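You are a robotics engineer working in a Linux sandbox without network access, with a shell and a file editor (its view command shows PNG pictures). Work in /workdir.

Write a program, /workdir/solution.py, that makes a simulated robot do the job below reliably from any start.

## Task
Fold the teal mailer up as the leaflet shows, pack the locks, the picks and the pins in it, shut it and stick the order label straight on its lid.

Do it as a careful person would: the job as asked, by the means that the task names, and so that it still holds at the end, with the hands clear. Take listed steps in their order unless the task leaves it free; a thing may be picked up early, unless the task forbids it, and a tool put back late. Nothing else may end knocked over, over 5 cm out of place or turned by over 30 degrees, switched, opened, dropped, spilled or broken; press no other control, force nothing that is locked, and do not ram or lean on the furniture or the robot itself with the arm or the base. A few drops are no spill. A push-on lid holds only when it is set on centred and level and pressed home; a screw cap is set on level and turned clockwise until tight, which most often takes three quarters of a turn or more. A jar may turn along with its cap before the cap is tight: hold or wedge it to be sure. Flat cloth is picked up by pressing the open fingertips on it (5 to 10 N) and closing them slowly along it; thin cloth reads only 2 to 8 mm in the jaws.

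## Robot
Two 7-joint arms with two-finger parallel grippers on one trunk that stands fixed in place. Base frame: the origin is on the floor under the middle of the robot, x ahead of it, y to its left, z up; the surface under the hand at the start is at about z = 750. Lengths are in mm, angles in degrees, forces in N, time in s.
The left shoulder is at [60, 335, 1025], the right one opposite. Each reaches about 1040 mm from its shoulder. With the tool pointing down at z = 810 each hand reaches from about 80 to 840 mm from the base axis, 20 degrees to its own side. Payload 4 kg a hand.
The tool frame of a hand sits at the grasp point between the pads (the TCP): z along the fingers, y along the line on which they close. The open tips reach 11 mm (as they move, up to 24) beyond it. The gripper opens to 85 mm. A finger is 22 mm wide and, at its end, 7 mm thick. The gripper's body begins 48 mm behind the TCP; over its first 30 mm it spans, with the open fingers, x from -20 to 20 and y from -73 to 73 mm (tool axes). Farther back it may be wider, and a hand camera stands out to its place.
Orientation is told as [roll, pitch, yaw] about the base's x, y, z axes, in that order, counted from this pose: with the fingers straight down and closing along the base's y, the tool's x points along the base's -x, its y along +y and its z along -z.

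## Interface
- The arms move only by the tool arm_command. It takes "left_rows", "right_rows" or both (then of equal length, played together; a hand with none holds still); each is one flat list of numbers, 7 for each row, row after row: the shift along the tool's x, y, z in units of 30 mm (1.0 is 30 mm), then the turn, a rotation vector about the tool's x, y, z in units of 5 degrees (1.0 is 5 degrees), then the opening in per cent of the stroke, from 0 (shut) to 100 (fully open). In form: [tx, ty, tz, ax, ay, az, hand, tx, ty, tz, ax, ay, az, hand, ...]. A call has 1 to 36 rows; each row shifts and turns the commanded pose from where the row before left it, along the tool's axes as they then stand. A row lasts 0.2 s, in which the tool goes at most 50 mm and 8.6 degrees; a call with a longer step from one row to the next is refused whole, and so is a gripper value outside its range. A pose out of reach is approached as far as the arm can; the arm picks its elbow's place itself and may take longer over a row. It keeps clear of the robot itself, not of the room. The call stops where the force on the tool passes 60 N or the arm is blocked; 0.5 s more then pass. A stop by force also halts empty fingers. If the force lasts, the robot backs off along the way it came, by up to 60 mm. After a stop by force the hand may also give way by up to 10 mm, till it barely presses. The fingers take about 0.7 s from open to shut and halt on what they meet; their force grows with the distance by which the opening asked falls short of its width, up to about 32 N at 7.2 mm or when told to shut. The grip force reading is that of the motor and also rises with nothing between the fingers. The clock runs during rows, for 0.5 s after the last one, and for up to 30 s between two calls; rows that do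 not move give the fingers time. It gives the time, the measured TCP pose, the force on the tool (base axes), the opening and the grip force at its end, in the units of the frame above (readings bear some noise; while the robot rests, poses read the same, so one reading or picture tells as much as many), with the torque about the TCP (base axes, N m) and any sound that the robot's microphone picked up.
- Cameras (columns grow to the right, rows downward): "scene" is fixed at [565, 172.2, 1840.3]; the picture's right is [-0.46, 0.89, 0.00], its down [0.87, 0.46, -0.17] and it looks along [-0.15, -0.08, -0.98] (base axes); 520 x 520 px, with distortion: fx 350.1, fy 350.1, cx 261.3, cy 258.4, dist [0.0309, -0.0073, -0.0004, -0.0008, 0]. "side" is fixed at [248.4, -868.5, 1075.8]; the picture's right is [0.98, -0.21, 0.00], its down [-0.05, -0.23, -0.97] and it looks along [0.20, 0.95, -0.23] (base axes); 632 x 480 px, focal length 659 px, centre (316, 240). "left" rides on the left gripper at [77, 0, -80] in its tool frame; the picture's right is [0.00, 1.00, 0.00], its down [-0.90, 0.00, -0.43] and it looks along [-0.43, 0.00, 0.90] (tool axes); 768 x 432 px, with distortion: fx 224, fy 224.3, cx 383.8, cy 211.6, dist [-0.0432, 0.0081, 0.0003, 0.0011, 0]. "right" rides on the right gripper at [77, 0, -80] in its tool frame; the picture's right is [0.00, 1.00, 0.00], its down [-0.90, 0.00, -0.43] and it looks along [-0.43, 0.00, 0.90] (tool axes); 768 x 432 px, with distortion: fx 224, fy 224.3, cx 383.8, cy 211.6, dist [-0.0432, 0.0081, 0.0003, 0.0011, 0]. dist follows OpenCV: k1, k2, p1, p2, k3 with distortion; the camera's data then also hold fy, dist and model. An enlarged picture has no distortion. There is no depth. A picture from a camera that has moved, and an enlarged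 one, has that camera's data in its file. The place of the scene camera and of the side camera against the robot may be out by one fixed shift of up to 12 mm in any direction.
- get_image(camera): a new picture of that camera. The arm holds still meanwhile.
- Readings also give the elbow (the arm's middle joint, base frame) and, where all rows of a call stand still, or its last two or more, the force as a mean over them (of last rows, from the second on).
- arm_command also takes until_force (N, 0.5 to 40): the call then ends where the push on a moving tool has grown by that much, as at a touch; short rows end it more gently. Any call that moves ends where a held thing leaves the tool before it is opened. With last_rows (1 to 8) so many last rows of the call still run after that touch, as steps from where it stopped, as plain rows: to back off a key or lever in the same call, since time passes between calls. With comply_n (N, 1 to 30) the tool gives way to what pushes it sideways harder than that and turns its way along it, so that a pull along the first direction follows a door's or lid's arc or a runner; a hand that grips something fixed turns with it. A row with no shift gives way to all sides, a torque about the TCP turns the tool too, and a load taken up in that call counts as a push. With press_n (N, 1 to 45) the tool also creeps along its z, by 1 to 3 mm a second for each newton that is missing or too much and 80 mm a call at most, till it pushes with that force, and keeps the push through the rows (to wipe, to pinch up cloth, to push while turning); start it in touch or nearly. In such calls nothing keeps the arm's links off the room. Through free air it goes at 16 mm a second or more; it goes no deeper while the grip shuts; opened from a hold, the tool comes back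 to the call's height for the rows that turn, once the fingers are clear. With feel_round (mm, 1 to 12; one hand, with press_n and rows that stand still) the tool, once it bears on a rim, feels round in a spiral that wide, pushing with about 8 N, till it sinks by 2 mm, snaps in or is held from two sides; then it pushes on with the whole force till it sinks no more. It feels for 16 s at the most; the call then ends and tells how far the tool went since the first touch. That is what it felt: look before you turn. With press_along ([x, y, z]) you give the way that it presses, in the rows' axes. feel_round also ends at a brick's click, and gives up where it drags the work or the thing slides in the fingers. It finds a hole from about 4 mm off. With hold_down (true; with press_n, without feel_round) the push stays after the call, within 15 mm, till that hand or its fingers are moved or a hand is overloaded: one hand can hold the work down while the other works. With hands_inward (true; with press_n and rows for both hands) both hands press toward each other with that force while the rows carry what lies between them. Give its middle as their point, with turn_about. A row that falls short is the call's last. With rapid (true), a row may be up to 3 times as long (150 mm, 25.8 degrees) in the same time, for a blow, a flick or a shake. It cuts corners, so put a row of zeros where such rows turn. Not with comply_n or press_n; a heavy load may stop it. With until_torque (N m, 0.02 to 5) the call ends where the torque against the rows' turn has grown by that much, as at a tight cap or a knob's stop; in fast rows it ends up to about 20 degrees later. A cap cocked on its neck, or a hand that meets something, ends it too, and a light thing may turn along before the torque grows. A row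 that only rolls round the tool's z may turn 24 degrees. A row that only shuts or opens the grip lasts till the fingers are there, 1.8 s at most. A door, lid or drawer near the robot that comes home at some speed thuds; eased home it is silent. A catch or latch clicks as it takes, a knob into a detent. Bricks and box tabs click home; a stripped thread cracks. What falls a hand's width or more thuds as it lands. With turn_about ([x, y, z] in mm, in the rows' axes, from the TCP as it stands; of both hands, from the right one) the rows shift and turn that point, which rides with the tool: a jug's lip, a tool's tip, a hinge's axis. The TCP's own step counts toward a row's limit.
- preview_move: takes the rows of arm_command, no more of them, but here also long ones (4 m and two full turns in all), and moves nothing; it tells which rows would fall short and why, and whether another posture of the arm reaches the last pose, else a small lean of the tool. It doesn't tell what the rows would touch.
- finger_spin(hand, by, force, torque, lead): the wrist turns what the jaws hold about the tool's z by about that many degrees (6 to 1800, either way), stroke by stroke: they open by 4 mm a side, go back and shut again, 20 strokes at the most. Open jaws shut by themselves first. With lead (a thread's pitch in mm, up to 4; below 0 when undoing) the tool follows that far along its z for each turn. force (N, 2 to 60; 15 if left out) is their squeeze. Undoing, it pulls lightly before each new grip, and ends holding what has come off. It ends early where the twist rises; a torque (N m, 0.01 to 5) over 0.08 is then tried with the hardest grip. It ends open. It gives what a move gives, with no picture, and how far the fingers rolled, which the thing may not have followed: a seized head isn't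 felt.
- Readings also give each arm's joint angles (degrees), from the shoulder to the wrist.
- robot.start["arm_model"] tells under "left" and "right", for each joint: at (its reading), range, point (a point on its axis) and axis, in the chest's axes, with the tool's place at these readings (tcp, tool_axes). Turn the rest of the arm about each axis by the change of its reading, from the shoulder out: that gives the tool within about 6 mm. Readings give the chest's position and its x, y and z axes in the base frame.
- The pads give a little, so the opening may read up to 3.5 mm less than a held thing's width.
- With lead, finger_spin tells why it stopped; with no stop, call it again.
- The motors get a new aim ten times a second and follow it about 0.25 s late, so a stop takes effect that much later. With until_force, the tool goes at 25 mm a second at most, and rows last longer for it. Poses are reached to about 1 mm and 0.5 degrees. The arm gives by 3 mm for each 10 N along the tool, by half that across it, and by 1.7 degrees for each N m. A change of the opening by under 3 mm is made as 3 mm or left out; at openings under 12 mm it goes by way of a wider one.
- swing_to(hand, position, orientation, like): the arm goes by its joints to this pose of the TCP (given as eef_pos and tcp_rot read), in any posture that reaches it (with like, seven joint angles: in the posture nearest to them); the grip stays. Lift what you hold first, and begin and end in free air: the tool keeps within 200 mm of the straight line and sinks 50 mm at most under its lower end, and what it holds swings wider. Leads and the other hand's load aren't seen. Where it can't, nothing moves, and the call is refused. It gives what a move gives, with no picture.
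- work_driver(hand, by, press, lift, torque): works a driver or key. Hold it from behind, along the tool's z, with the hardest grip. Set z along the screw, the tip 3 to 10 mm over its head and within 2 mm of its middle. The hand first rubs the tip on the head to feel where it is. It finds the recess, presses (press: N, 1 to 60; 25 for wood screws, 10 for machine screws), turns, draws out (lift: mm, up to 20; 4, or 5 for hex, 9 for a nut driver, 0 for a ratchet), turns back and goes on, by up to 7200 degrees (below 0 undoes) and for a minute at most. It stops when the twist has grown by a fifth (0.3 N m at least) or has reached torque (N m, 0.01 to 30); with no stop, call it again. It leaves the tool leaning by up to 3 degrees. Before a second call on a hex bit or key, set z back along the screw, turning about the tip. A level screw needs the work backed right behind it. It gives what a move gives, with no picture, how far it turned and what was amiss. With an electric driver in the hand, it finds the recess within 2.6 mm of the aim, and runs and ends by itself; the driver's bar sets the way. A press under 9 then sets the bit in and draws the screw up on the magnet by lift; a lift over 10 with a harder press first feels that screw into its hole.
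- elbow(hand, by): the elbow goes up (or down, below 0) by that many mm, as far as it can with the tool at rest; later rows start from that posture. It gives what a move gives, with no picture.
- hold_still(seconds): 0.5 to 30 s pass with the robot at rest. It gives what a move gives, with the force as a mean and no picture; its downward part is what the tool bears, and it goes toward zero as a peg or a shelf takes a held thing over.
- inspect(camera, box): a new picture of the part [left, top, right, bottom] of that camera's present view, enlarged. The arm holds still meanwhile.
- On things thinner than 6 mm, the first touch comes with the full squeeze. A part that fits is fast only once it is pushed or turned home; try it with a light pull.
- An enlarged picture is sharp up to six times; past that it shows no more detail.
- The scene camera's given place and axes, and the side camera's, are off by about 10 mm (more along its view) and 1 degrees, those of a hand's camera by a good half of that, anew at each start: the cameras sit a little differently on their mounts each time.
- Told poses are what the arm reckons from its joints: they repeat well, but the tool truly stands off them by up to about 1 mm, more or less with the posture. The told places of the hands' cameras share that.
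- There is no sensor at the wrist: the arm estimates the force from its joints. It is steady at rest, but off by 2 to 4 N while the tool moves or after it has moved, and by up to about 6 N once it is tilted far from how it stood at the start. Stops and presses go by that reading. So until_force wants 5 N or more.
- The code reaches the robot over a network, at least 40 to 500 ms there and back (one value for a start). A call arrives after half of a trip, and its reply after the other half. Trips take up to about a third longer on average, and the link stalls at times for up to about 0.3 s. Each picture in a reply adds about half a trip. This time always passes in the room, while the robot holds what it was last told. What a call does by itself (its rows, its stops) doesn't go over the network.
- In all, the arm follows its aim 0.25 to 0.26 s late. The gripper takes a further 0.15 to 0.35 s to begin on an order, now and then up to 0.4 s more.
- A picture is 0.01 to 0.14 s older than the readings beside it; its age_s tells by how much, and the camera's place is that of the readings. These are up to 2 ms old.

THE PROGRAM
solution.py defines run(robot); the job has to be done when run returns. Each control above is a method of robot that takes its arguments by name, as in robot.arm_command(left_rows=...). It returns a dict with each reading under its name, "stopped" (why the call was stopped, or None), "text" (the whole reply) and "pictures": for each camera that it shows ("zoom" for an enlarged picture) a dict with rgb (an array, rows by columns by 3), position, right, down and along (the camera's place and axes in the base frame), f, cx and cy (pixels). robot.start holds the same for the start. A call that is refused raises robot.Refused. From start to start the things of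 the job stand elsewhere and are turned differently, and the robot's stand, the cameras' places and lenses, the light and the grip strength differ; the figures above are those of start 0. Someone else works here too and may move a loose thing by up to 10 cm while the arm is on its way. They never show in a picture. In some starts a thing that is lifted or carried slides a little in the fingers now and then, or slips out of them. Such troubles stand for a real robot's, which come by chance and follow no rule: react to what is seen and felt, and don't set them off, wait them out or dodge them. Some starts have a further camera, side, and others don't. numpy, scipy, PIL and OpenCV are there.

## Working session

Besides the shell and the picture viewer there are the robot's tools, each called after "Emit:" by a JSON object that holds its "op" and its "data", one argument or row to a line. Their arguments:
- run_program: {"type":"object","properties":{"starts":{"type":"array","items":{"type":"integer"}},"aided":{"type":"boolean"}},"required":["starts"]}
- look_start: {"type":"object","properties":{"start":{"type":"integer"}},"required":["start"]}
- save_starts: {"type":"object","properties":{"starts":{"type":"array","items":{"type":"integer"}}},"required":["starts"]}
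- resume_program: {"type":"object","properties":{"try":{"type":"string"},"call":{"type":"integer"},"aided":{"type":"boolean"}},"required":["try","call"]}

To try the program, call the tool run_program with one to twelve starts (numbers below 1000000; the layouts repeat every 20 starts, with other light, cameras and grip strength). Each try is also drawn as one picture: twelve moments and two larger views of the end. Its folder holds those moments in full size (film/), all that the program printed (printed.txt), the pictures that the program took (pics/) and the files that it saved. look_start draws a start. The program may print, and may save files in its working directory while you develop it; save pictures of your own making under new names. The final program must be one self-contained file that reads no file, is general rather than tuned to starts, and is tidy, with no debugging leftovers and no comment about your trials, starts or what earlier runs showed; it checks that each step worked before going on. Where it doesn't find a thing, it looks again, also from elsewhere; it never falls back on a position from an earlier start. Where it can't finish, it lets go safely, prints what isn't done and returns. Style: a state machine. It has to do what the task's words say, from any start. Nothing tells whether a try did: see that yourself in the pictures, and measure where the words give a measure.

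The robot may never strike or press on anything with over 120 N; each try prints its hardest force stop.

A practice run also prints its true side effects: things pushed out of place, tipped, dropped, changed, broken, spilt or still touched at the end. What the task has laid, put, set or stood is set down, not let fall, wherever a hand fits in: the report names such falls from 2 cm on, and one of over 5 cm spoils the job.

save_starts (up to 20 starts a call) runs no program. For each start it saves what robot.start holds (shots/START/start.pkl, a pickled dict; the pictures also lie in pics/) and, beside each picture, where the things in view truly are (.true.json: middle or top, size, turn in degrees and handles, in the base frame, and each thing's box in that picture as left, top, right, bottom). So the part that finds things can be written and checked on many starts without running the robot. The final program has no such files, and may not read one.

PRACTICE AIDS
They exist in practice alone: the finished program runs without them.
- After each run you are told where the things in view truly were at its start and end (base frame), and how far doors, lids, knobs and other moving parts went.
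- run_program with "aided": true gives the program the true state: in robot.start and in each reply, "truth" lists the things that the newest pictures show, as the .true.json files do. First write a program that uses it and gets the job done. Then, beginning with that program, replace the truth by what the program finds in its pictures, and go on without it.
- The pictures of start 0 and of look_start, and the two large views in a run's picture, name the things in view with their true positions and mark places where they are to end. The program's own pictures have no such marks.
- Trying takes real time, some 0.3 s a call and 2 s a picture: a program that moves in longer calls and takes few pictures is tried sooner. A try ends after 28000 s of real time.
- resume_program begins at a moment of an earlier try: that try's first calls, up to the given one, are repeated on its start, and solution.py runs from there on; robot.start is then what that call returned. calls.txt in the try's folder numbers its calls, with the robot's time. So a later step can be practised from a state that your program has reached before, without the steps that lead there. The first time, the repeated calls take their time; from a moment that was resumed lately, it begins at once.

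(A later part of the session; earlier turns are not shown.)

```bash
cd /workdir; cat src/f_pack.py src/g_shut.py src/h_label.py src/z_run.py
```

```text
class Packer(Folder):
    """Putting the goods into the box."""

    def pinpoint(self, thing, view, radius):
        """Fits one of the goods to a picture, starting within that radius of where it is thought to be."""
        self.sight.search(thing, [view], radius, np.arange(-90, 90, 10), 3)
        return self.sight.fit(thing, [view], {"x": 4, "y": 4, "z": 5, "yaw": 8}, (5, 3, 2)) > 0.55

    def spot(self, thing):
        """Looks for one of the goods to the left of the mailer, then over the rest of the bench."""
        home = Frame(*self.place.origin, AHEAD)
        for u, v, w in ((-390, 30, 230), (-200, 0, 260), (-450, 130, 280), (-330, -60, 280)):
            self.arms.fly(home, {LEFT: Aim(vec(u, v, w), leaning(0, 0, V), STROKE)}, 160)
            view = self.sight.view("left")
            for place in self.sight.blobs(view, thing.colour, BENCH_Z + BOARD_HEIGHT + 12):
                thing.frame = Frame(*place + 4 * W, 0)
                if self.pinpoint(thing, view, 9):
                    return
        raise Setback(f"the {thing.name} are not in sight")

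    def take(self, thing, width):
        """Grips one of the goods across its width, after a last look from just above it."""
        for _ in range(3):
            before = thing.frame
            outward = bearing(before.origin - SHOULDER[LEFT]) - 45
            frame = Frame(*before.origin, outward + wrap(before.yaw - outward, 180))
            self.arms.fly(frame, {LEFT: Aim(vec(0, 0, 50), leaning(0, 0, U), STROKE)}, 110)
            view = self.sight.view("left")
            if not self.pinpoint(thing, view, 12):
                self.spot(thing)
            elif np.linalg.norm(thing.frame.origin - before.origin) < 15:
                break
        else:
            raise Setback(f"the {thing.name} do not stay in place")
        frame = Frame(*thing.frame.origin, frame.yaw + wrap(thing.frame.yaw - frame.yaw, 180))
        around = Aim(-9 * W, leaning(0, 0, U), width)
        self.arms.move(frame, {LEFT: [shifted(regapped(around, width + 18), 25 * W), regapped(around, width + 18)]}, 14)
        self.arms.move(frame, {LEFT: [regapped(around, width - 2.5)]})
        self.check_grip(LEFT, thing.name, width - 2.2, width + 4)
        self.loads[LEFT] = frame.aim_to_base(regapped(around, width - 2.5))

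    def pack(self, name):
        """Carries one of the goods over the wall and sets it down on the box's floor."""
        thing, (_, (_, width, height), u) = self.goods[name], GOODS[name]
        self.spot(thing)
        if not self.is_packed(thing):
            self.take(thing, width)
            # Beside a wall the hand leans toward the middle; between two others the fingertips stay above them.
            lean = -18 * np.sign(u) if abs(u) > 20 else 0
            low = CARD + 1 + (7 * cos(lean) + width / 2 * abs(sin(lean)) if lean else 10)
            down = regapped(Aim(vec(u, 3, low), leaning(lean, 0, -V), width), width - 2.5)
            self.fly({LEFT: Aim(vec(-160, 0, 50), leaning(0, 0, -V), down.gap)}, 50)
            self.move({LEFT: [Aim(vec(-160, 0, 85), leaning(0, 0, -V), down.gap), down._replace(tip=vec(u, 3, 90))]})
            self.check_load(name, width)
            self.move({LEFT: [shifted(down, 25 * W), shifted(down, 10 * W), down]}, 15)
            del self.loads[LEFT]
            free = regapped(down, width + 5)
            self.move({LEFT: [free, drawn_back(free, 25), shifted(drawn_back(free, 25), 60 * W)]}, 25)
            self.fly({LEFT: Aim(vec(u / 2, 25, 125), leaning(0, 0, -V), STROKE)})
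            thing.frame = self.box.frame.moved(vec(u, 3, CARD + height), 90)
            if not (self.pinpoint(thing, self.sight.view("left"), 15) and self.is_packed(thing)):
                raise Setback(f"the {name} are not seen in the box")

    def check_load(self, name, width):
        if self.arms.reading(LEFT, "opening") < width - 2.2:
            del self.loads[LEFT]
            raise Setback(f"the {name} slipped out of the fingers")

    def is_packed(self, thing):
        u, v, w = self.box.frame.to_local(thing.frame.origin)
        return abs(u) < 70 and abs(v) < 35 and w < 45


class Closer(Packer):
    """Creasing the lid's flaps and shutting the lid with all three inside the box."""

    HINGE = vec(0, 52.5, 56.8)
    PUSH_AT = 65.0  # how far from its hinge a finger pushes the lid shut

    def by_lid(self, u, ahead, up, axes, gap=0.0):
        """An aim so far in front of the upright lid and so far above its hinge."""
        return Aim(self.HINGE + (u, -ahead, up), axes, gap)

    def take_lid(self):
        """Holds the lid upright in the left hand."""
        if LEFT not in self.holds:
            self.observe({"lid": self.angle("lid")})
            lean = 1 - self.angle("lid")
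            grip, upright = self.on_lid(89, lean, 54), self.on_lid(89, 0, 54)
            self.fly({LEFT: drawn_back(regapped(grip, STROKE), 90)})
            self.move({LEFT: [regapped(grip, STROKE), grip, self.on_lid(89, lean / 2, 54), upright]})
            self.check_grip(LEFT, "lid")
            self.keep(LEFT, upright, [regapped(upright, 50), drawn_back(regapped(upright, 50), 75)], lid=-20)
            self.box.state["lid"] = 1

    def crease_tuck(self):
        axes = leaning(0, 0, V)

        def behind(angle):
            return self.by_lid(25, 32 * sin(angle) - HALF * cos(angle) + ramp(angle, (70, -11), (110, 11)),
                               100 + 32 * cos(angle) + HALF * sin(angle), axes)

        self.take_lid()
        self.fly({RIGHT: self.by_lid(25, -30, 132, axes)}, 230)
        self.move({RIGHT: [behind(angle) for angle in np.linspace(0, 145, 12)]}, 12)
        self.arms.wait(2 + 2 * self.attempt)
        self.move({RIGHT: [behind(130), behind(110), behind(90), self.by_lid(25, 30, 170, axes),
                           self.by_lid(130, 30, 170, axes)]}, 25)
        self.observe({"tuck": 75})
        self.check("tuck", 55, 110)

    def by_wing(self, side, ahead, out, gap=0.0):
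        """Jaws that come from the side, their front pad so far ahead of the lid and so far out from the wing's crease."""
        return self.by_lid(side * (83.5 + out), ahead - gap / 2, 46 + 0.3 * max(out, 0), leaning(55 * side, 0, -side * U), gap)

    def double_wing(self, side):
        """Pushes a wing forward, then slides narrowing jaws over it and the lid until it lies almost flat on the lid."""
        at = partial(self.by_wing, side)
        self.move({side: [at(*key) for key in ((-9, 28), (8, 28), (22, 20), (32, 8), (32, -4), (28, -14))]}, 12)
        self.move({side: [at(28, -4), at(28, 36), *[at(30, 36, 54)] * 3]}, 20)
        self.move({side: [at(*key) for key in ((30, 12, 50), (29, 0, 44), (26, -14, 36), (19, -24, 26), (14, -30, 16.5),
                                               (14, -30, 16.5))]}, 10)
        return [at(*key) for key in ((14, -30, 18), (14, -30, 18), (18, -26, 24), (22, -15, 32), (24, 0, 38), (24, 20, 40),
                                     (24, 70, 40), (0, 130, 40))]

    def crease_right_wing(self):
        """The right hand stays shut on the doubled wing and so takes the lid over."""
        self.take_lid()
        self.fly({RIGHT: self.by_wing(RIGHT, -30, 90)})
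        self.move({RIGHT: [self.by_wing(RIGHT, -25, 28)]})
        way_out = self.double_wing(RIGHT)
        self.keep(RIGHT, self.by_lid(53, HALF, 46, way_out[0].axes), way_out, **{"right wing": 100, "lid": -20})
        self.move({RIGHT: [self.held(RIGHT)] * 4})
        self.check_grip(RIGHT, "lid with its wing", 4.2, 14)
        self.box.state["right wing"] = 170

    def crease_left_wing(self):
        self.let_go(LEFT)
        self.box.state["lid"] = 1
        self.move({LEFT: [*[self.by_wing(LEFT, -45, 70)] * 3, self.by_wing(LEFT, -45, 28)]})
        way_out = self.double_wing(LEFT)
        self.arms.wait(2.5)
        self.move({LEFT: way_out}, 20)
        self.observe({"left wing": 90})
        self.check("left wing", 70, 130)

    def hold_wall(self):
        """Presses on top of the left wall, outside the lid's way."""
        aim = Aim(vec(-91.8, -10, 56.9), leaning(-22, 0, -U))
        self.fly({LEFT: shifted(aim, 10 * W)})
        self.keep(LEFT, pushing(aim, -30 * W), [shifted(aim, 10 * W), shifted(aim, vec(-70, 0, 80))])
        self.move({LEFT: [self.held(LEFT)]}, 7)

    def fork(self, opening, lean, gap):
        """Open jaws whose rear pad ends on the lid, which stands open by that angle; `lean` is toward the robot."""
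        ahead, up = self.lid_point(opening) + gap / 2 * vec(cos(lean), -sin(lean))
        return self.by_lid(10, ahead, up, leaning(0, -lean, U), gap)

    def lid_point(self, opening):
        return self.PUSH_AT * vec(cos(opening), sin(opening)) + HALF * vec(-sin(opening), cos(opening))

    def tucking(self, opening, tuck):
        """The fork whose front pad also holds the tuck bent to that angle."""
        slope = opening - tuck
        span = (100 * vec(cos(opening), sin(opening)) + 24 * vec(cos(slope), sin(slope))
                + HALF * vec(-sin(slope), cos(slope)) - self.lid_point(opening))
        return self.fork(opening, -bearing(span), np.linalg.norm(span))

    def shut_lid(self):
        """One finger pushes the lid down while the other steers the tuck in behind the front wall."""
        self.hold_wall()
        self.let_go(RIGHT)
        self.fly({RIGHT: self.fork(125, 0, STROKE)._replace(tip=self.HINGE + (10, 40 - STROKE / 2, self.PUSH_AT))}, 210)
        self.move({RIGHT: [self.fork(opening, 0, STROKE) for opening in range(115, 30, -10)]}, 12)
        self.move({RIGHT: [self.fork(35, 0, 70), *(self.tucking(*key) for key in (
            (35, 80), (35, 97), (35, 114), (35, 114), (28, 114), (19, 112)))]}, 5)
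        self.move({RIGHT: [self.fork(*key) for key in ((17, 14, 48), (17, 10, 64), (14, 8, 80), (7, 5, 80), (2, 5, 80))]}, 6)
        self.move({RIGHT: [pushing(self.fork(0, 5, 80), -12 * W)]}, 2)
        self.move({RIGHT: [shifted(self.fork(0, 5, 80), 80 * W)]})
        self.let_go(LEFT)
        self.observe({"lid": 91, "tuck": 90, "left wing": 90, "right wing": 90})
        self.check("lid", 86, 100)


class Labeller(Closer):
    """Taking the label from its feeder and sticking it on the lid."""

    LID_TOP = 57.0
    LABEL_ON_LID = vec(19.5, 1, LID_TOP)

    def fetch_label(self):
        """Slides the right hand's jaws over the label's free edge from the side, shuts them and peels it off."""
        self.label.colour = "bright"
        self.locate_label(15 + 60 * self.attempt)
        frame, axes = self.label.frame, leaning(85, 0, V)
        spread, shut = aims_with(axes, 21), aims_with(axes)
        self.arms.fly(frame, {RIGHT: spread(75, -25, 1)}, 150)
        self.arms.move(frame, {RIGHT: [spread(27, -25, 0.5), *[shut(27, -25, 0.5)] * 4]}, 10)
        self.loads[RIGHT] = frame.aim_to_base(shut(27, -25, 0.5))
        self.arms.move(frame, {RIGHT: [shut(27, -25, 10), shut(27, -22, 30), shut(27, -22, 70)]}, 4)

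    def see_label(self, expected, pitch, radius):
        """Fits the label over the teal lid from above; returns whether it is there."""
        self.fly({LEFT: Aim(vec(-20, 0, 140), leaning(-35, 0, U), STROKE)}, 140)
        view = self.sight.view("left")
        self.label.colour, self.label.frame, self.label.state["pitch"] = "not teal", expected, pitch
        self.sight.search(self.label, [view], radius, np.arange(-30, 31, 3), 2)
        return self.sight.fit(self.label, [view], {"x": 3, "y": 3, "z": 3, "yaw": 4}, (8, 4, 3)) > 0.3

    def lay_label(self):
        """Holds the label over the lid, corrects its place by sight, and lowers it under a finger of the left hand."""
        self.observe()
        axes, finger = leaning(70, 0, V), aims_with(leaning(-10, 0, -U))
        shut, spread = aims_with(axes), aims_with(axes, 17)
        # The hand is steered in a frame that is moved until the label hangs straight over its place.
        wanted, frame = self.box.frame.moved(self.LABEL_ON_LID * (1, 1, 0) + 84 * W), self.box.frame
        self.arms.fly(frame, {RIGHT: shut(42, -24, 100)}, 140)
        for _ in range(3):
            if not self.see_label(wanted, -15, 24):
                del self.loads[RIGHT]
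                raise Setback("the label is not in the fingers", "fetch the label")
            twist, shift = wrap(wanted.yaw - self.label.frame.yaw), (wanted.origin - self.label.frame.origin) * (1, 1, 0)
            pivot = self.label.frame.origin
            frame = Frame(*(pivot + turn(W, twist) @ (frame.origin - pivot) + shift), frame.yaw + twist)
            self.arms.move(frame, {RIGHT: [shut(42, -24, 100)]}, 8)
            if abs(twist) < 2 and np.linalg.norm(shift) < 3:
                break
        self.arms.move(frame, {RIGHT: [shut(42, -24, 81)]}, 3)
        self.fly({LEFT: finger(-16, -5, 70)}, 130)
        del self.loads[RIGHT]
        self.arms.move(frame, {RIGHT: [*[spread(42, -24, 81)] * 3, spread(44, -24, 74)]}, 3)
        self.move({LEFT: [finger(-14, -5, 60, 0, 0, -8)]}, 3)
        self.arms.move(frame, {RIGHT: [spread(80, -24, 74), spread(130, -24, 90), spread(170, -24, 140)]}, 6)
        self.move({LEFT: [finger(-14, -5, 80)]})

    def press_label(self):
        """Presses the label down all over, from the end that already sticks, and checks how it and the lid sit."""
        finger = aims_with(leaning(0, 0, -U))
        spots = [self.LABEL_ON_LID + (u, v, 0) for u in (-33, -11, 11, 33) for v in (0, 24, -24)]
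        self.fly({LEFT: finger(*spots[0] + 12 * W)}, 80)
        self.move({LEFT: [aim for spot in spots for aim in (
            finger(*spot + 10 * W), *[finger(*spot - W, 0, 0, -10)] * 2, finger(*spot + 10 * W))]}, 13)
        self.observe({"lid": 91})
        self.check("lid", 86, 100)
        found = self.see_label(self.box.frame.moved(self.LABEL_ON_LID), 0, 30)
        self.look()
        if not found or abs(wrap(self.label.frame.yaw - self.box.frame.yaw)) > 8:
            raise Setback("the label is not seen straight on the lid")


class Job(Labeller):
    """The state machine: each state does one step and checks it; a setback repeats it or an earlier one."""

    ATTEMPTS = 4

    def __init__(self, robot):
        super().__init__(robot)
        self.states = {
            "find the blank": self.find_blank,
            "find the label": self.find_label,
            "square the blank up": self.square_up,
            "fold the front wall": self.fold_front,
            "crease the lid": self.crease_lid,
            "fold the back wall": self.fold_back,
            "fold the right ears": partial(self.fold_ears, RIGHT),
            "fold the left ears": partial(self.fold_ears, LEFT),
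            "raise the left side": partial(self.raise_side, LEFT),
            "raise the right side": partial(self.raise_side, RIGHT),
            "roll the right side": partial(self.roll_side, RIGHT),
            "roll the left side": partial(self.roll_side, LEFT),
            "make room": self.make_room,
            **{f"pack the {name}": partial(self.pack, name) for name in GOODS},
            "crease the tuck": self.crease_tuck,
            "crease the right wing": self.crease_right_wing,
            "crease the left wing": self.crease_left_wing,
            "shut the lid": self.shut_lid,
            "fetch the label": self.fetch_label,
            "lay the label": self.lay_label,
            "press the label down": self.press_label,
        }
        self.state = next(iter(self.states))

    def put_back(self, side):
        """Sets a carried thing down where it was taken."""
        aim = self.loads.pop(side)
        self.arms.fly(BASE, {side: aim}, 100)
        self.arms.move(BASE, {side: [regapped(aim, aim.gap + 20), drawn_back(regapped(aim, aim.gap + 20), 70)]}, 20)

    def free_hands(self, for_good=False):
        """Takes both hands off the mailer without dragging it along; only the label stays in the hand for another go."""
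        for side in sorted(HAND, key=lambda side: side in self.holds):
            try:
                if side in self.holds:
                    self.let_go(side)
                elif side not in self.loads:
                    now = self.arms.now(side)
                    grips = now.gap > self.arms.poses[side].gap + 1
                    loose = regapped(now, min(now.gap + 25, STROKE)) if grips else now
                    self.arms.move(BASE, {side: [loose, drawn_back(loose, 70 * (now.tip[2] < BENCH_Z + 140))]}, 20)
                elif side == LEFT or for_good:
                    self.put_back(side)
            except (Setback, self.robot.Refused) as trouble:
                print(f"While freeing the {HAND[side]} hand: {trouble}")

    def recover(self):
        self.free_hands()
        if self.place is not None:
            self.observe({flap: self.angle(flap) for flap in list(self.box.panels)[1:]})

    def run(self):
        order, setbacks, troubled = [*self.states, None], Counter(), False
        while self.state and setbacks[self.state] < self.ATTEMPTS:
            self.attempt = setbacks[self.state]
            try:
                if troubled:
                    self.recover()
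                self.states[self.state]()
                self.state, troubled = order[order.index(self.state) + 1], False
            except (Setback, self.robot.Refused) as trouble:
                print(f"Setback in '{self.state}': {trouble}")
                redo = getattr(trouble, "redo", None) or self.state
                setbacks.update({self.state, redo})
                self.state, troubled = redo, True
        if self.state:
            self.free_hands(for_good=True)
            print("Not done:", ", ".join(order[order.index(self.state):-1]))
        else:
            print("The mailer is folded, packed, shut and labelled.")


def run(robot):
    Job(robot).run()
```

```bash
cd /workdir; cat src/c_sight.py; cat dev/hook.py dev/mk2.py dev/log.sh dev/show.py
```

```text
# ---------------------------------------------------------------- shapes

CARD = 2.7
HALF = CARD / 2
# A flat convex piece: its outline and, for a flap, its parent, a point of its crease and the way it points.
Panel = namedtuple("Panel", "outline parent crease outward", defaults=(None, None, None))


def mirrored(half):
    return half + [(-u, v) for u, v in reversed(half)]


def mailer_panels():
    """The die-cut blank as it lies flat."""
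    panels = {
        "floor": Panel(mirrored([(88, -51.5), (88, 51.5)])),
        "front": Panel(mirrored([(85, -51.5), (85, -106.5)]), "floor", (0, -51.5), -V),
        "back": Panel(mirrored([(85, 51.5), (85, 107)]), "floor", (0, 51.5), V),
        "lid": Panel(mirrored([(77.5, 107), (77.5, 207)]), "back", (0, 107), V),
        "tuck": Panel(mirrored([(73, 207), (73, 234), (69, 246), (60, 254), (50, 256)]), "lid", (0, 207), V),
    }
    for side, name in HAND.items():
        def flap(outline, parent, crease):
            return Panel([(side * u, v) for u, v in outline], parent, (side * crease, 0), side * U)
        ear = [(85, 54.7), (85, 105), (108, 103.7), (133, 89), (133, 54.7)]
        wing = [(77.5, 108.8), (93, 113.7), (110, 130.7), (123.5, 151.5), (123.5, 184.5), (77.5, 200.5)]
        panels[name + " front ear"] = flap([(u, -v) for u, v in ear], "front", 85)
        panels[name + " back ear"] = flap(ear, "back", 85)
        panels[name + " wing"] = flap(wing, "lid", 77.5)
        panels[name + " outer"] = flap([(88, -53.5), (88, 53.5), (143.4, 53.5), (143.4, -53.5)], "floor", 88)
        panels[name + " top"] = flap([(143.4, -49.3), (143.4, 49.3), (150, 49.3), (150, -49.3)], name + " outer", 143.4)
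        panels[name + " inner"] = flap([(150, -49.2), (150, 49.2), (204, 46), (204, -46)], name + " top", 150)
    return panels


def block_panels(length, width, height):
    """The top of a block and its four sides, hung from the top's edges."""
    a, b = length / 2, width / 2
    panels = {"top": Panel(mirrored([(a, -b), (a, b)]))}
    for sign in (-1, 1):
        panels[f"end{sign}"] = Panel([(sign * u, v) for u, v in ((a, -b), (a, b), (a + height, b), (a + height, -b))],
                                     "top", (sign * a, 0), sign * U)
        panels[f"side{sign}"] = Panel(mirrored([(a, sign * b), (a, sign * (b + height))]), "top", (0, sign * b), sign * V)
    return panels


class Thing:
    """Hinged panels of one colour. The state holds x, y, z, yaw, pitch and the angle of each flap."""

    def __init__(self, name, colour, panels, thickness=0.0, spacing=8.0, folded=0.0):
        self.name, self.colour, self.panels, self.thickness = name, colour, panels, thickness
        self.state = dict(x=0.0, y=0.0, z=BENCH_Z, yaw=0.0, pitch=0.0, **{key: folded for key in list(panels)[1:]})
        self.corners = {key: np.pad(np.array(panel.outline, float), ((0, 0), (0, 1))) for key, panel in panels.items()}
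        self.rims = {key: self.rim(corners, spacing) for key, corners in self.corners.items()}

    @staticmethod
    def rim(corners, spacing):
        """Points along an outline, clear of its corners, with the direction of the edge and its outward normal."""
        samples = []
        for a, b in zip(corners, np.roll(corners, -1, 0)):
            length, along = np.linalg.norm(b - a), unit(b - a)
            normal = np.cross(along, W)
            normal *= np.sign(normal @ (a - corners.mean(0)))
            count = max(1, round((length - 8) / spacing))
            samples += [(a + along * (4 + (length - 8) * (i + 0.5) / count), along, normal) for i in range(count)]
        return np.array(samples).transpose(1, 0, 2)

    @property
    def frame(self):
        return Frame(*(self.state[key] for key in ("x", "y", "z", "yaw")))

    @frame.setter
    def frame(self, frame):
        self.state.update(zip(("x", "y", "z", "yaw"), (*frame.origin, frame.yaw)))

    def placements(self, state):
        """Rotation and offset that take each panel from the flat drawing to the base frame."""
        placed = {}
        for key, panel in self.panels.items():
            if panel.parent is None:
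                placed[key] = (turn(W, state["yaw"]) @ turn(V, state["pitch"]),
                               vec(state["x"], state["y"], state["z"] + self.thickness / 2))
            else:
                axes, offset = placed[panel.parent]
                fold, crease = turn(np.cross(panel.outward, W), state[key]), vec(*panel.crease, 0)
                placed[key] = axes @ fold, offset + axes @ (crease - fold @ crease)
        return placed

    def silhouette(self, view):
        """The rim points that the view shows against the background.

        Returns for each its panel, its place on that panel and the outward normal in the picture."""
        faces, found = [], []
        for key, (axes, offset) in self.placements(self.state).items():
            middle = offset + axes @ self.corners[key].mean(0)
            face = W * math.copysign(self.thickness / 2, axes[:, 2] @ (view.position - middle))
            faces.append(view.ideal(offset + (self.corners[key] + face) @ axes.T))
            points, along, normals = self.rims[key]
            placed = offset + (points + face) @ axes.T
            outward = view.normals(view.ideal, placed, along @ axes.T, normals @ axes.T)
            found.append((np.full(len(points), key), points + face, view.ideal(placed) + 3 * outward,
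                          view.normals(view.project, placed, along @ axes.T, normals @ axes.T), view.shows(placed)))
        keys, points, beyond, normals, keep = map(np.concatenate, zip(*found))
        for face in faces:
            edges, offsets = np.roll(face, -1, 0) - face, beyond[:, None] - face
            sides = edges[:, 0] * offsets[..., 1] - edges[:, 1] * offsets[..., 0]
            keep &= ~((sides > 0).all(1) | (sides < 0).all(1))
        return keys[keep], points[keep], normals[keep]

    def cover(self, view):
        """Which pixels of the view's half-size picture the thing covers."""
        mask = np.zeros(view.evidence(self.colour).shape, np.uint8)
        for key, (axes, offset) in self.placements(self.state).items():
            corners = (view.ideal(offset + self.corners[key] @ axes.T) + view.centre) / 2
            cv2.fillConvexPoly(mask, np.round(np.clip(corners, -4000, 4000) * 8).astype(np.int32), 1, shift=3)
        return mask > 0

    def place(self, state, keys, points):
        placed = np.empty_like(points)
        for key, (axes, offset) in self.placements(state).items():
            mine = keys == key
            placed[mine] = offset + points[mine] @ axes.T
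        return placed


# ---------------------------------------------------------------- sight

def colour_map(rgb, colour):
    """How strongly each pixel has the colour, whatever its brightness."""
    r, g, b = rgb.transpose(2, 0, 1)
    if colour == "bright":
        return np.log(rgb.mean(2) + 12) / 2.2
    excess = {"teal": lambda: np.minimum(g, b) - r - abs(g - b) / 2,
              "not teal": lambda: r + abs(g - b) / 2 - np.minimum(g, b),
              "red": lambda: r - np.maximum(g, b) - abs(g - b) / 2,
              "blue": lambda: 1.3 * (b - np.maximum(r, g)),
              "yellow": lambda: np.minimum(r, g) - b - abs(r - g) / 2}[colour]()
    return excess / (rgb.max(2) + 25)


class View:
    """One picture, with its camera's place and the error of that camera's mount (shift, then turn)."""

    def __init__(self, picture, mount):
        self.rgb, self.mount, self.maps = np.asarray(picture["rgb"], np.float32), mount, {}
        self.position = vec(*picture["position"])
        self.axes = np.array([picture[key] for key in ("right", "down", "along")], float)
        self.focal = vec(picture["f"], picture.get("fy", picture["f"]))
        self.centre = vec(picture["cx"], picture["cy"]) - 0.5
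        self.lens = picture.get("dist", [0.0] * 5)

    def ideal(self, points):
        """Pixel offsets from the centre as a lens without distortion would give them."""
        seen = ((points - self.position) @ self.axes.T - self.mount[:3]) @ spin(np.radians(self.mount[3:]))
        return self.focal * seen[..., :2] / np.maximum(seen[..., 2:], 1.0)

    def project(self, points):
        return self.distorted(self.ideal(points))

    def distorted(self, offsets):
        x, y = np.moveaxis(np.clip(offsets / self.focal, -3, 3), -1, 0)
        k1, k2, p1, p2, k3 = self.lens
        r2 = x * x + y * y
        radial = 1 + r2 * (k1 + r2 * (k2 + r2 * k3))
        return self.centre + self.focal * np.stack([x * radial + 2 * p1 * x * y + p2 * (r2 + 2 * x * x),
                                                    y * radial + 2 * p2 * x * y + p1 * (r2 + 2 * y * y)], -1)

    def shows(self, points):
        pixels = self.project(points)
        inside = (pixels > 4).all(-1) & (pixels < vec(*self.rgb.shape[1::-1]) - 5).all(-1)
        return inside & (np.abs(self.ideal(points) / self.focal) < 2.2).all(-1)

    @staticmethod
    def normals(projection, points, along, outward):
        at = projection(points)
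        normals = (projection(points + along) - at)[:, ::-1] * (1, -1)
        normals *= np.where(((projection(points + outward) - at) * normals).sum(1) < 0, -1, 1)[:, None]
        return normals / (np.linalg.norm(normals, axis=1, keepdims=True) + 1e-9)

    def sample(self, colour, pixels):
        if colour not in self.maps:
            self.maps[colour] = cv2.GaussianBlur(colour_map(self.rgb, colour), (0, 0), 0.7)
        flat = pixels.reshape(-1, 2).astype(np.float32)
        grid = np.pad(flat, ((0, -len(flat) % 1024), (0, 0))).reshape(-1, 1024, 2)
        values = cv2.remap(self.maps[colour], grid, None, cv2.INTER_LINEAR, borderMode=cv2.BORDER_REPLICATE)
        return values.ravel()[:len(flat)].reshape(pixels.shape[:-1])

    def evidence(self, colour):
        """A half-size picture without distortion: +1 on the colour, -1 off it, 0 where it is too dark to tell."""
        if (colour, "evidence") not in self.maps:
            height, width = self.rgb.shape[:2]
            flat = np.stack(np.meshgrid(np.arange(0, width, 2), np.arange(0, height, 2)), -1) - self.centre
            pixels = self.distorted(flat)
            lit = self.sample("bright", pixels) > math.log(40) / 2.2
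            self.maps[colour, "evidence"] = np.where(self.sample(colour, pixels) > 0.22, 1.0, -1.0 * lit)
        return self.maps[colour, "evidence"]

    def edges(self, colour, pixels, normals, reach):
        """Where the colour ends along each normal within so many pixels, and whether it does."""
        steps = np.arange(-reach - 2, reach + 2.1, 0.5)
        profile = self.sample(colour, pixels[:, None] + steps[:, None] * normals[:, None])
        fall = profile[:, :-6] - profile[:, 6:]
        best = fall[:, 1:-1].argmax(1) + 1
        before, peak, after = (fall[np.arange(len(fall)), best + k] for k in (-1, 0, 1))
        offset = steps[best + 3] + 0.25 * (before - after) / np.minimum(before - 2 * peak + after, -1e-6)
        return pixels + offset[:, None] * normals, (peak > 0.16) & (peak >= before) & (peak >= after)


Match = namedtuple("Match", "view keys points normals targets")


class Sight:
    """Finds things by fitting their silhouettes to the edges in pictures."""

    def __init__(self, robot):
        self.robot = robot
        self.mounts = {camera: np.zeros(6) for camera in ("left", "right", "scene")}

    def view(self, camera, reply=None):
        reply = reply or self.robot.get_image(camera=camera)
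        return View(reply["pictures"][camera], self.mounts[camera])

    @staticmethod
    def matches(thing, views, reach):
        """Pairs silhouette points with nearby edges; also tells how many points there were."""
        found, total = [], 0
        for view in views:
            keys, points, normals = thing.silhouette(view)
            if len(keys):
                targets, good = view.edges(thing.colour, view.project(thing.place(thing.state, keys, points)), normals, reach)
                found.append(Match(view, keys[good], points[good], normals[good], targets[good]))
                total += len(keys)
        return found, total

    @staticmethod
    def misses(thing, state, matches):
        return np.concatenate([((m.view.project(thing.place(state, m.keys, m.points)) - m.targets) * m.normals).sum(1)
                               for m in matches] + [np.zeros(0)])

    def fit(self, thing, views, doubts, reaches=(6, 3, 2), cameras=()):
        """Adjusts the parts of the state named in doubts, and the mounts of the cameras, to the views.

        Returns the share of the silhouette that then lies on an edge."""
        names = list(doubts)
        start = np.concatenate([[thing.state[name] for name in names], [0.0], np.zeros(6 * len(cameras))])
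        spread = np.concatenate([[doubts[name] for name in names], [0.4], np.tile([6, 6, 6, 0.7, 0.7, 0.7], len(cameras))])
        values = start.copy()
        for index, camera in enumerate(cameras):
            values[len(names) + 1 + 6 * index:][:6] = self.mounts[camera]

        def adopt(trial):
            thing.state.update(zip(names, map(float, trial)))
            for number, name in enumerate(cameras):
                self.mounts[name][:] = trial[len(names) + 1 + 6 * number:][:6]

        for reach in reaches:
            matches, _ = self.matches(thing, views, reach)

            def residuals(trial):
                adopt(trial)
                miss = self.misses(thing, thing.state, matches) + trial[len(names)]
                softened = np.sign(miss) * np.sqrt(np.log1p((miss / (0.3 * reach)) ** 2)) * 0.3 * reach
                return np.concatenate([softened, (trial - start) / spread])

            values = least_squares(residuals, values, x_scale=spread, max_nfev=12).x
            adopt(values)
        matches, total = self.matches(thing, views, 2)
        return np.sum(np.abs(self.misses(thing, thing.state, matches) + values[len(names)]) < 1.2) / max(total, 1)

    @staticmethod
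    def scan(thing, views, name, values, expected):
        """Sets one angle to the value at which the thing best covers its colour; in doubt, near the expected one."""
        def merit(value):
            thing.state[name] = value
            return sum(view.evidence(thing.colour)[thing.cover(view)].sum() for view in views) - 0.5 * abs(value - expected)
        thing.state[name] = float(max(values, key=merit))

    @staticmethod
    def search(thing, views, radius, turns, step, pivot=(0, 0, 0)):
        """Moves the thing to the shift and turn about the pivot at which most of its outline has an edge."""
        pivot = thing.frame.to_base(pivot)
        span = np.arange(-radius, radius + 0.1, step)
        shifts = np.stack(np.meshgrid(span, span, [0.0]), -1).reshape(-1, 3)
        scores = np.zeros((len(turns), len(shifts)))
        for view in views:
            keys, points, normals = thing.silhouette(view)
            if not len(keys):
                continue
            pick = slice(None, None, len(keys) // 70 + 1)
            placed = thing.place(thing.state, keys[pick], points[pick])
            # The shift along the bench that moves each point outward in the picture.
            outward = np.stack([((view.project(placed + axis) - view.project(placed)) * normals[pick]).sum(1)
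                                for axis in (U, V, np.zeros(3))], 1)
            outward *= step / (np.linalg.norm(outward, axis=1, keepdims=True) + 1e-9)
            for index, by in enumerate(turns):
                inner, outer = (view.sample(thing.colour, view.project(
                    pivot + (placed + way * outward - pivot) @ turn(W, by).T + shifts[:, None])) for way in (-1, 1))
                scores[index] += np.clip(inner - outer, -0.35, 0.35).mean(1)
        index, place = np.unravel_index(scores.argmax(), scores.shape)
        frame = thing.frame
        thing.frame = Frame(*(pivot + turn(W, turns[index]) @ (frame.origin - pivot) + shifts[place]), frame.yaw + turns[index])

    @staticmethod
    def patches(views, colour, z):
        """A 4 mm grid of points on a level plane over the bench, and which of them a view shows in the colour."""
        grid = np.stack(np.meshgrid(np.arange(120, 900, 4), np.arange(-750, 900, 4), [z]), -1)[:, :, 0]
        seen = np.any([view.shows(grid) & (view.sample(colour, view.project(grid)) > 0.3) for view in views], 0)
        return grid, seen.astype(np.float32)

    def densest(self, views, colour, z):
        """The point of the bench around which the views show most of the colour."""
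        grid, seen = self.patches(views, colour, z)
        return grid.reshape(-1, 3)[cv2.GaussianBlur(seen, (0, 0), 20).argmax()]

    def blobs(self, view, colour, z):
        """The middles of lone patches of the colour that have about the size of the goods, the likeliest first."""
        grid, seen = self.patches([view], colour, z)
        merit = cv2.GaussianBlur(seen, (0, 0), 3) - 1.5 * cv2.GaussianBlur(seen, (0, 0), 10)
        peaks = (merit > 0.12) & (merit == cv2.dilate(merit, np.ones((11, 11), np.uint8)))
        return grid[peaks][np.argsort(-merit[peaks])][:4]



# ======== dev hook
import builtins as _b, sys as _sys, pickle as _pk, time as _tm
np.set_printoptions(precision=1,suppress=True,linewidth=200)
def LOG(*a):
    with open('log.txt','a') as f: _b.print(*a,file=f)
def _key(n): return n.replace('teal mailer ','').replace(' wall','').replace('lid wing','wing')
def _short(n): return n.replace('right ','R').replace('left ','L').replace(' ','_')
class Spy:
    def __init__(s,r,n=0): s.r=r; s.start=r.start; s.Refused=r.Refused; s.n=n; s.seen={}; s.job=None; s.truth={}; s.fresh={}; s.note(r.start,'start')
    def note(s,out,name):
        t={_key(x['name']):x for x in out.get('truth') or []}; s.truth.update(t); s.fresh.update({k:s.n for k in t})
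        j=s.job
        if out.get('pictures'):
            pk={k:{**v,'rgb':cv2.imencode('.png',np.asarray(v['rgb'],np.uint8))[1]} for k,v in out['pictures'].items() if k!='side'}
            _pk.dump(dict(pics=pk,truth=dict(s.truth),state=dict(j.box.state) if j else None,mounts={k:v.copy() for k,v in j.sight.mounts.items()} if j else None,where=s.where()),open(f'view{s.n:03d}.pkl','wb'))
        txt=[]
        for k,x in t.items():
            if k=='teal mailer' and j:
                c=j.box.frame.to_local(x['centre']); st=f"box({c[0]:.0f},{c[1]:.0f},{c[2]:.0f};{wrap(x['yaw']-j.box.frame.yaw):.0f})".replace('-0','0')+(f" tilt{x['tilt']}" if x['tilt'] else '')
                key=(tuple(x['centre']),x['yaw'],x['tilt'])
                o=s.seen.get(k)
                if o is None or np.abs(np.subtract(o[0],key[0])).max()>1.5 or abs(o[1]-key[1])>1.5: txt.append(st); s.seen[k]=key
            elif 'now' in x and x['name'].startswith('teal'):
                if abs(s.seen.get(k,0)-x['now'])>=2.5: txt.append(f"{_short(k)}={x['now']:.0f}"); s.seen[k]=x['now']
            elif k in('locks','pins','picks','order label') and j:
                o=s.seen.get(k); key=(x['centre'],x['yaw'],x['tilt'])
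                if o is not None and (np.abs(np.subtract(o[0],key[0])).max()>2.5 or abs(o[1]-key[1])>2.5):
                    c=j.box.frame.to_local(x['centre']); txt.append(f"{k}({c[0]:.0f},{c[1]:.0f},{c[2]:.0f};{wrap(x['yaw']-j.box.frame.yaw):.0f},t{x['tilt']:.0f})"); s.seen[k]=key
                if o is None: s.seen[k]=key
        return ' '.join(sorted(txt))
    def where(s):
        f=_sys._getframe(); out=[]
        while f:
            if isinstance(f.f_locals.get('self'),Job) and f.f_code.co_name not in('run','<lambda>','<listcomp>','move','fly','look','step','observe2'): out.append((f.f_code.co_name,f.f_lineno))
            f=f.f_back
        return out[0][0] if out else ''
    def __getattr__(s,name):
        def call(**kw):
            out=getattr(s.r,name)(**kw); s.n+=1; j=s.job; txt=f'#{s.n} {s.where()}'
            if name=='arm_command':
                old=j.arms.reply; j.arms.reply=out
                for sd,h in HAND.items():
                    if h+'_rows' in kw:
                        t=j.tip(sd); F=j.box.frame.axes.T@out[h+'_wrist_force']; g=kw[h+'_rows'][-1]*.85
                        txt+=f" {h[0]}[{t[0]:.0f} {t[1]:.0f} {t[2]:.0f}]"+(f" F({F[0]:.0f} {F[1]:.0f} {F[2]:.0f})" if np.abs(F).max()>4.5 else '')+(f" op{out[h+'_opening']:.1f}"+(f"/{out[h+'_finger_force']:.0f}N" if g>1 else '') if out[h+'_opening']>g+.6 and g<75 else '')
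                        q=out[h+'_joint angles']
                        if max(abs(q[k]) for k in (0,2,4,6))>165 or q[3]>141 or q[3]<12 or abs(q[5])>112: txt+=f' q{np.round(q).astype(int).tolist()}'
                j.arms.reply=old
            else: txt+=' '+{'get_image':'look','hold_still':'wait'}.get(name,name)
            extra=['!'+l[:190] for l in out['text'].split('\n') if not l.startswith(('left_','right_','chest','time_s','left joints','right joints'))] if name!='get_image' else []
            tr=s.note(out,name)
            if name=='arm_command' or extra or tr: LOG(txt,'|',tr,*extra)
            return out
        return call
def _seen(job,spy,tag):
    b=job.box; x=spy.truth.get('teal mailer'); txt=f'  SEEN {tag}'
    if x:
        c=b.frame.to_local(x['centre']); txt+=f" err({c[0]:.1f},{c[1]:.1f};{wrap(x['yaw']-b.frame.yaw):.1f})"
    for k in list(b.panels)[1:]:
        t=spy.truth.get(k,{}).get('now')
        if t is not None and abs(t-b.state[k])>4: txt+=f" {_short(k)}={b.state[k]:.0f}/{t:.0f}"+('' if spy.n-spy.fresh[k]<3 else '?')
    LOG(txt)
_fit=Sight.fit; _T0=_tm.time()
def run(robot):
    snap=_pk.loads(_SNAP) if _SNAP else None
    spy=Spy(robot,snap['n'] if snap else 0); job=Job(spy); spy.job=job
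    def fit(self,thing,*a,**k):
        t0=_tm.process_time(); r=_fit(self,thing,*a,**k); tag=f'{thing.name} {r:.2f} {_tm.process_time()-t0:.1f}s'
        if thing is job.box: _seen(job,spy,tag)
        else:
            x=spy.truth.get({'label':'order label'}.get(thing.name,thing.name)); c=thing.frame.to_local(x['centre'])+(0,0,8*(thing.name!='label')) if x else thing.frame.origin
            LOG('  SEEN',tag,c,f"{wrap((x['yaw'] if x else 0)-thing.frame.yaw,180):.1f}")
        return r
    Sight.fit=fit
    
    if snap:
        job.state=snap['state']; spy.start={**robot.start,'arm_model':snap['model']}; spy.seen=snap['seen']
        job.arms.poses={k:Pose(*v) for k,v in snap['poses'].items()}
        for k,v in snap['mounts'].items(): job.sight.mounts[k][:]=v
        for t in _things(job): t.state.update(snap['things'].get(t.name,{}))
        job.holds={k:Hold(Aim(*h[0]),[Aim(*w) for w in h[1]],h[2] if len(h)>2 else {}) for k,h in snap['holds'].items()}; job.loads={k:Aim(*a) for k,a in snap.get('loads',{}).items()}
        job.place=Frame(*snap['place']) if snap['place'] else None
        job.__dict__.update(snap['plain'])
    states=job.states
    def wrapped(name,f):
        def step():
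            LOG(f"== {name} #{spy.n} t={job.arms.reply['time_s']:.0f} try {job.attempt} real={_tm.time()-_T0:.0f}")
            _pk.dump(dict(n=spy.n,state=name,model=spy.start['arm_model'],seen=spy.seen,poses={k:tuple(v) for k,v in job.arms.poses.items()},mounts=job.sight.mounts,things={t.name:t.state for t in _things(job)},
                holds={k:(tuple(h.aim),[tuple(w) for w in h.way_out],h.springs) for k,h in job.holds.items()},loads={k:tuple(a) for k,a in job.loads.items()},place=(*job.place.origin,job.place.yaw) if job.place else None,
                plain={k:v for k,v in job.__dict__.items() if isinstance(v,(int,float,str,list,set,tuple)) and k!='attempt'}),open(f'snap{spy.n:03d}.pkl','wb'))
            if name==_STOP: raise SystemExit
            try: return f()
            except (Setback,robot.Refused) as e:
                LOG('SETBACK',e)
                if _STRICT: raise SystemExit
                raise
        return step
    job.states={k:wrapped(k,f) for k,f in states.items()}
    try: job.run()
    except SystemExit: pass
    LOG('time',job.arms.reply['time_s'],f'real={_tm.time()-_T0:.0f}')
def _things(job): return [job.box,job.label,*getattr(job,'goods',{}).values()]
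"""mk2.py final | mk2.py [strict] [stop=state] [from=run_dir:call]"""
import sys,glob
src=''.join(open(f).read() for f in sorted(glob.glob('/workdir/src/[a-z]_*.py')))
if 'final' not in sys.argv:
    o=dict(a.split('=',1) for a in sys.argv[1:] if '=' in a); snap=b''
    if 'from' in o:
        r,n=o['from'].split(':'); snap=open(f'/workdir/runs/{r}/snap{int(n):03d}.pkl','rb').read()
    src+=f"\n_STOP={o.get('stop')!r}\n_STRICT={'strict' in sys.argv}\n_SNAP={snap!r}\n"+open('/workdir/dev/hook.py').read()
open('/workdir/solution.py','w').write(src)
compile(src,'solution.py','exec')
#!/bin/bash
d=$(ls -dt /workdir/runs/*/ | head -1); cat $d/log.txt 2>/dev/null | cut -c1-${1:-220}; tail -5 $d/printed.txt | cut -c1-300
# show.py run n1,n2,... [scale] [truth]  : draws the box (state stored at the picture, or truth) on pictures
exec(open('/workdir/dev/off.py').read())
def state_from_truth(box,tr):
    m=tr['teal mailer']; box.frame=Frame(*m['centre'][:2],750,m['yaw'])
    for k in list(box.panels)[1:]:
        x=tr.get(k) or tr.get(k.replace(' wing',' lid wing')) or tr.get(k.replace('tuck','lid tuck'))
        if x and 'now' in x: box.state[k]=x['now']
def views_of(run,ns):
    out=[]
    for n in ns:
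        d=load(f'/workdir/runs/{run}/view{n:03d}.pkl')
        for k,v in d['pics'].items(): out.append(View(v,d['mounts'][k]))
    return out,d
if __name__=='__main__' and len(sys.argv)>2 and sys.argv[0].endswith('show.py'):
    run=sys.argv[1]; ns=[int(a) for a in sys.argv[2].split(',')]; sc=float(sys.argv[3]) if len(sys.argv)>3 else 1
    ims=[]
    for n in ns:
        vs,d=views_of(run,[n]); box=Thing('m','teal',mailer_panels(),CARD); box.state.update(d['state'])
        if 'truth' in sys.argv: state_from_truth(box,d['truth'])
        ims+=[draw(v,[] if 'bare' in sys.argv else [box],sc,30 if sc>1 else None) for v in vs]
    sheet(ims,2)
```

```bash
cd /workdir; python3 dev/mk2.py && python3 dev/mock.py 2>&1 | tail -5
```

```text
fold the right ears    r 184@2 184@17 195@7 232@1 245@18 256@6 | max (508, 13)
fold the left ears     l 216@9 229@8 240@0 257@19 | max (709, 15)
raise the right side   r 253@2 253@17 | max (505, 15)
```

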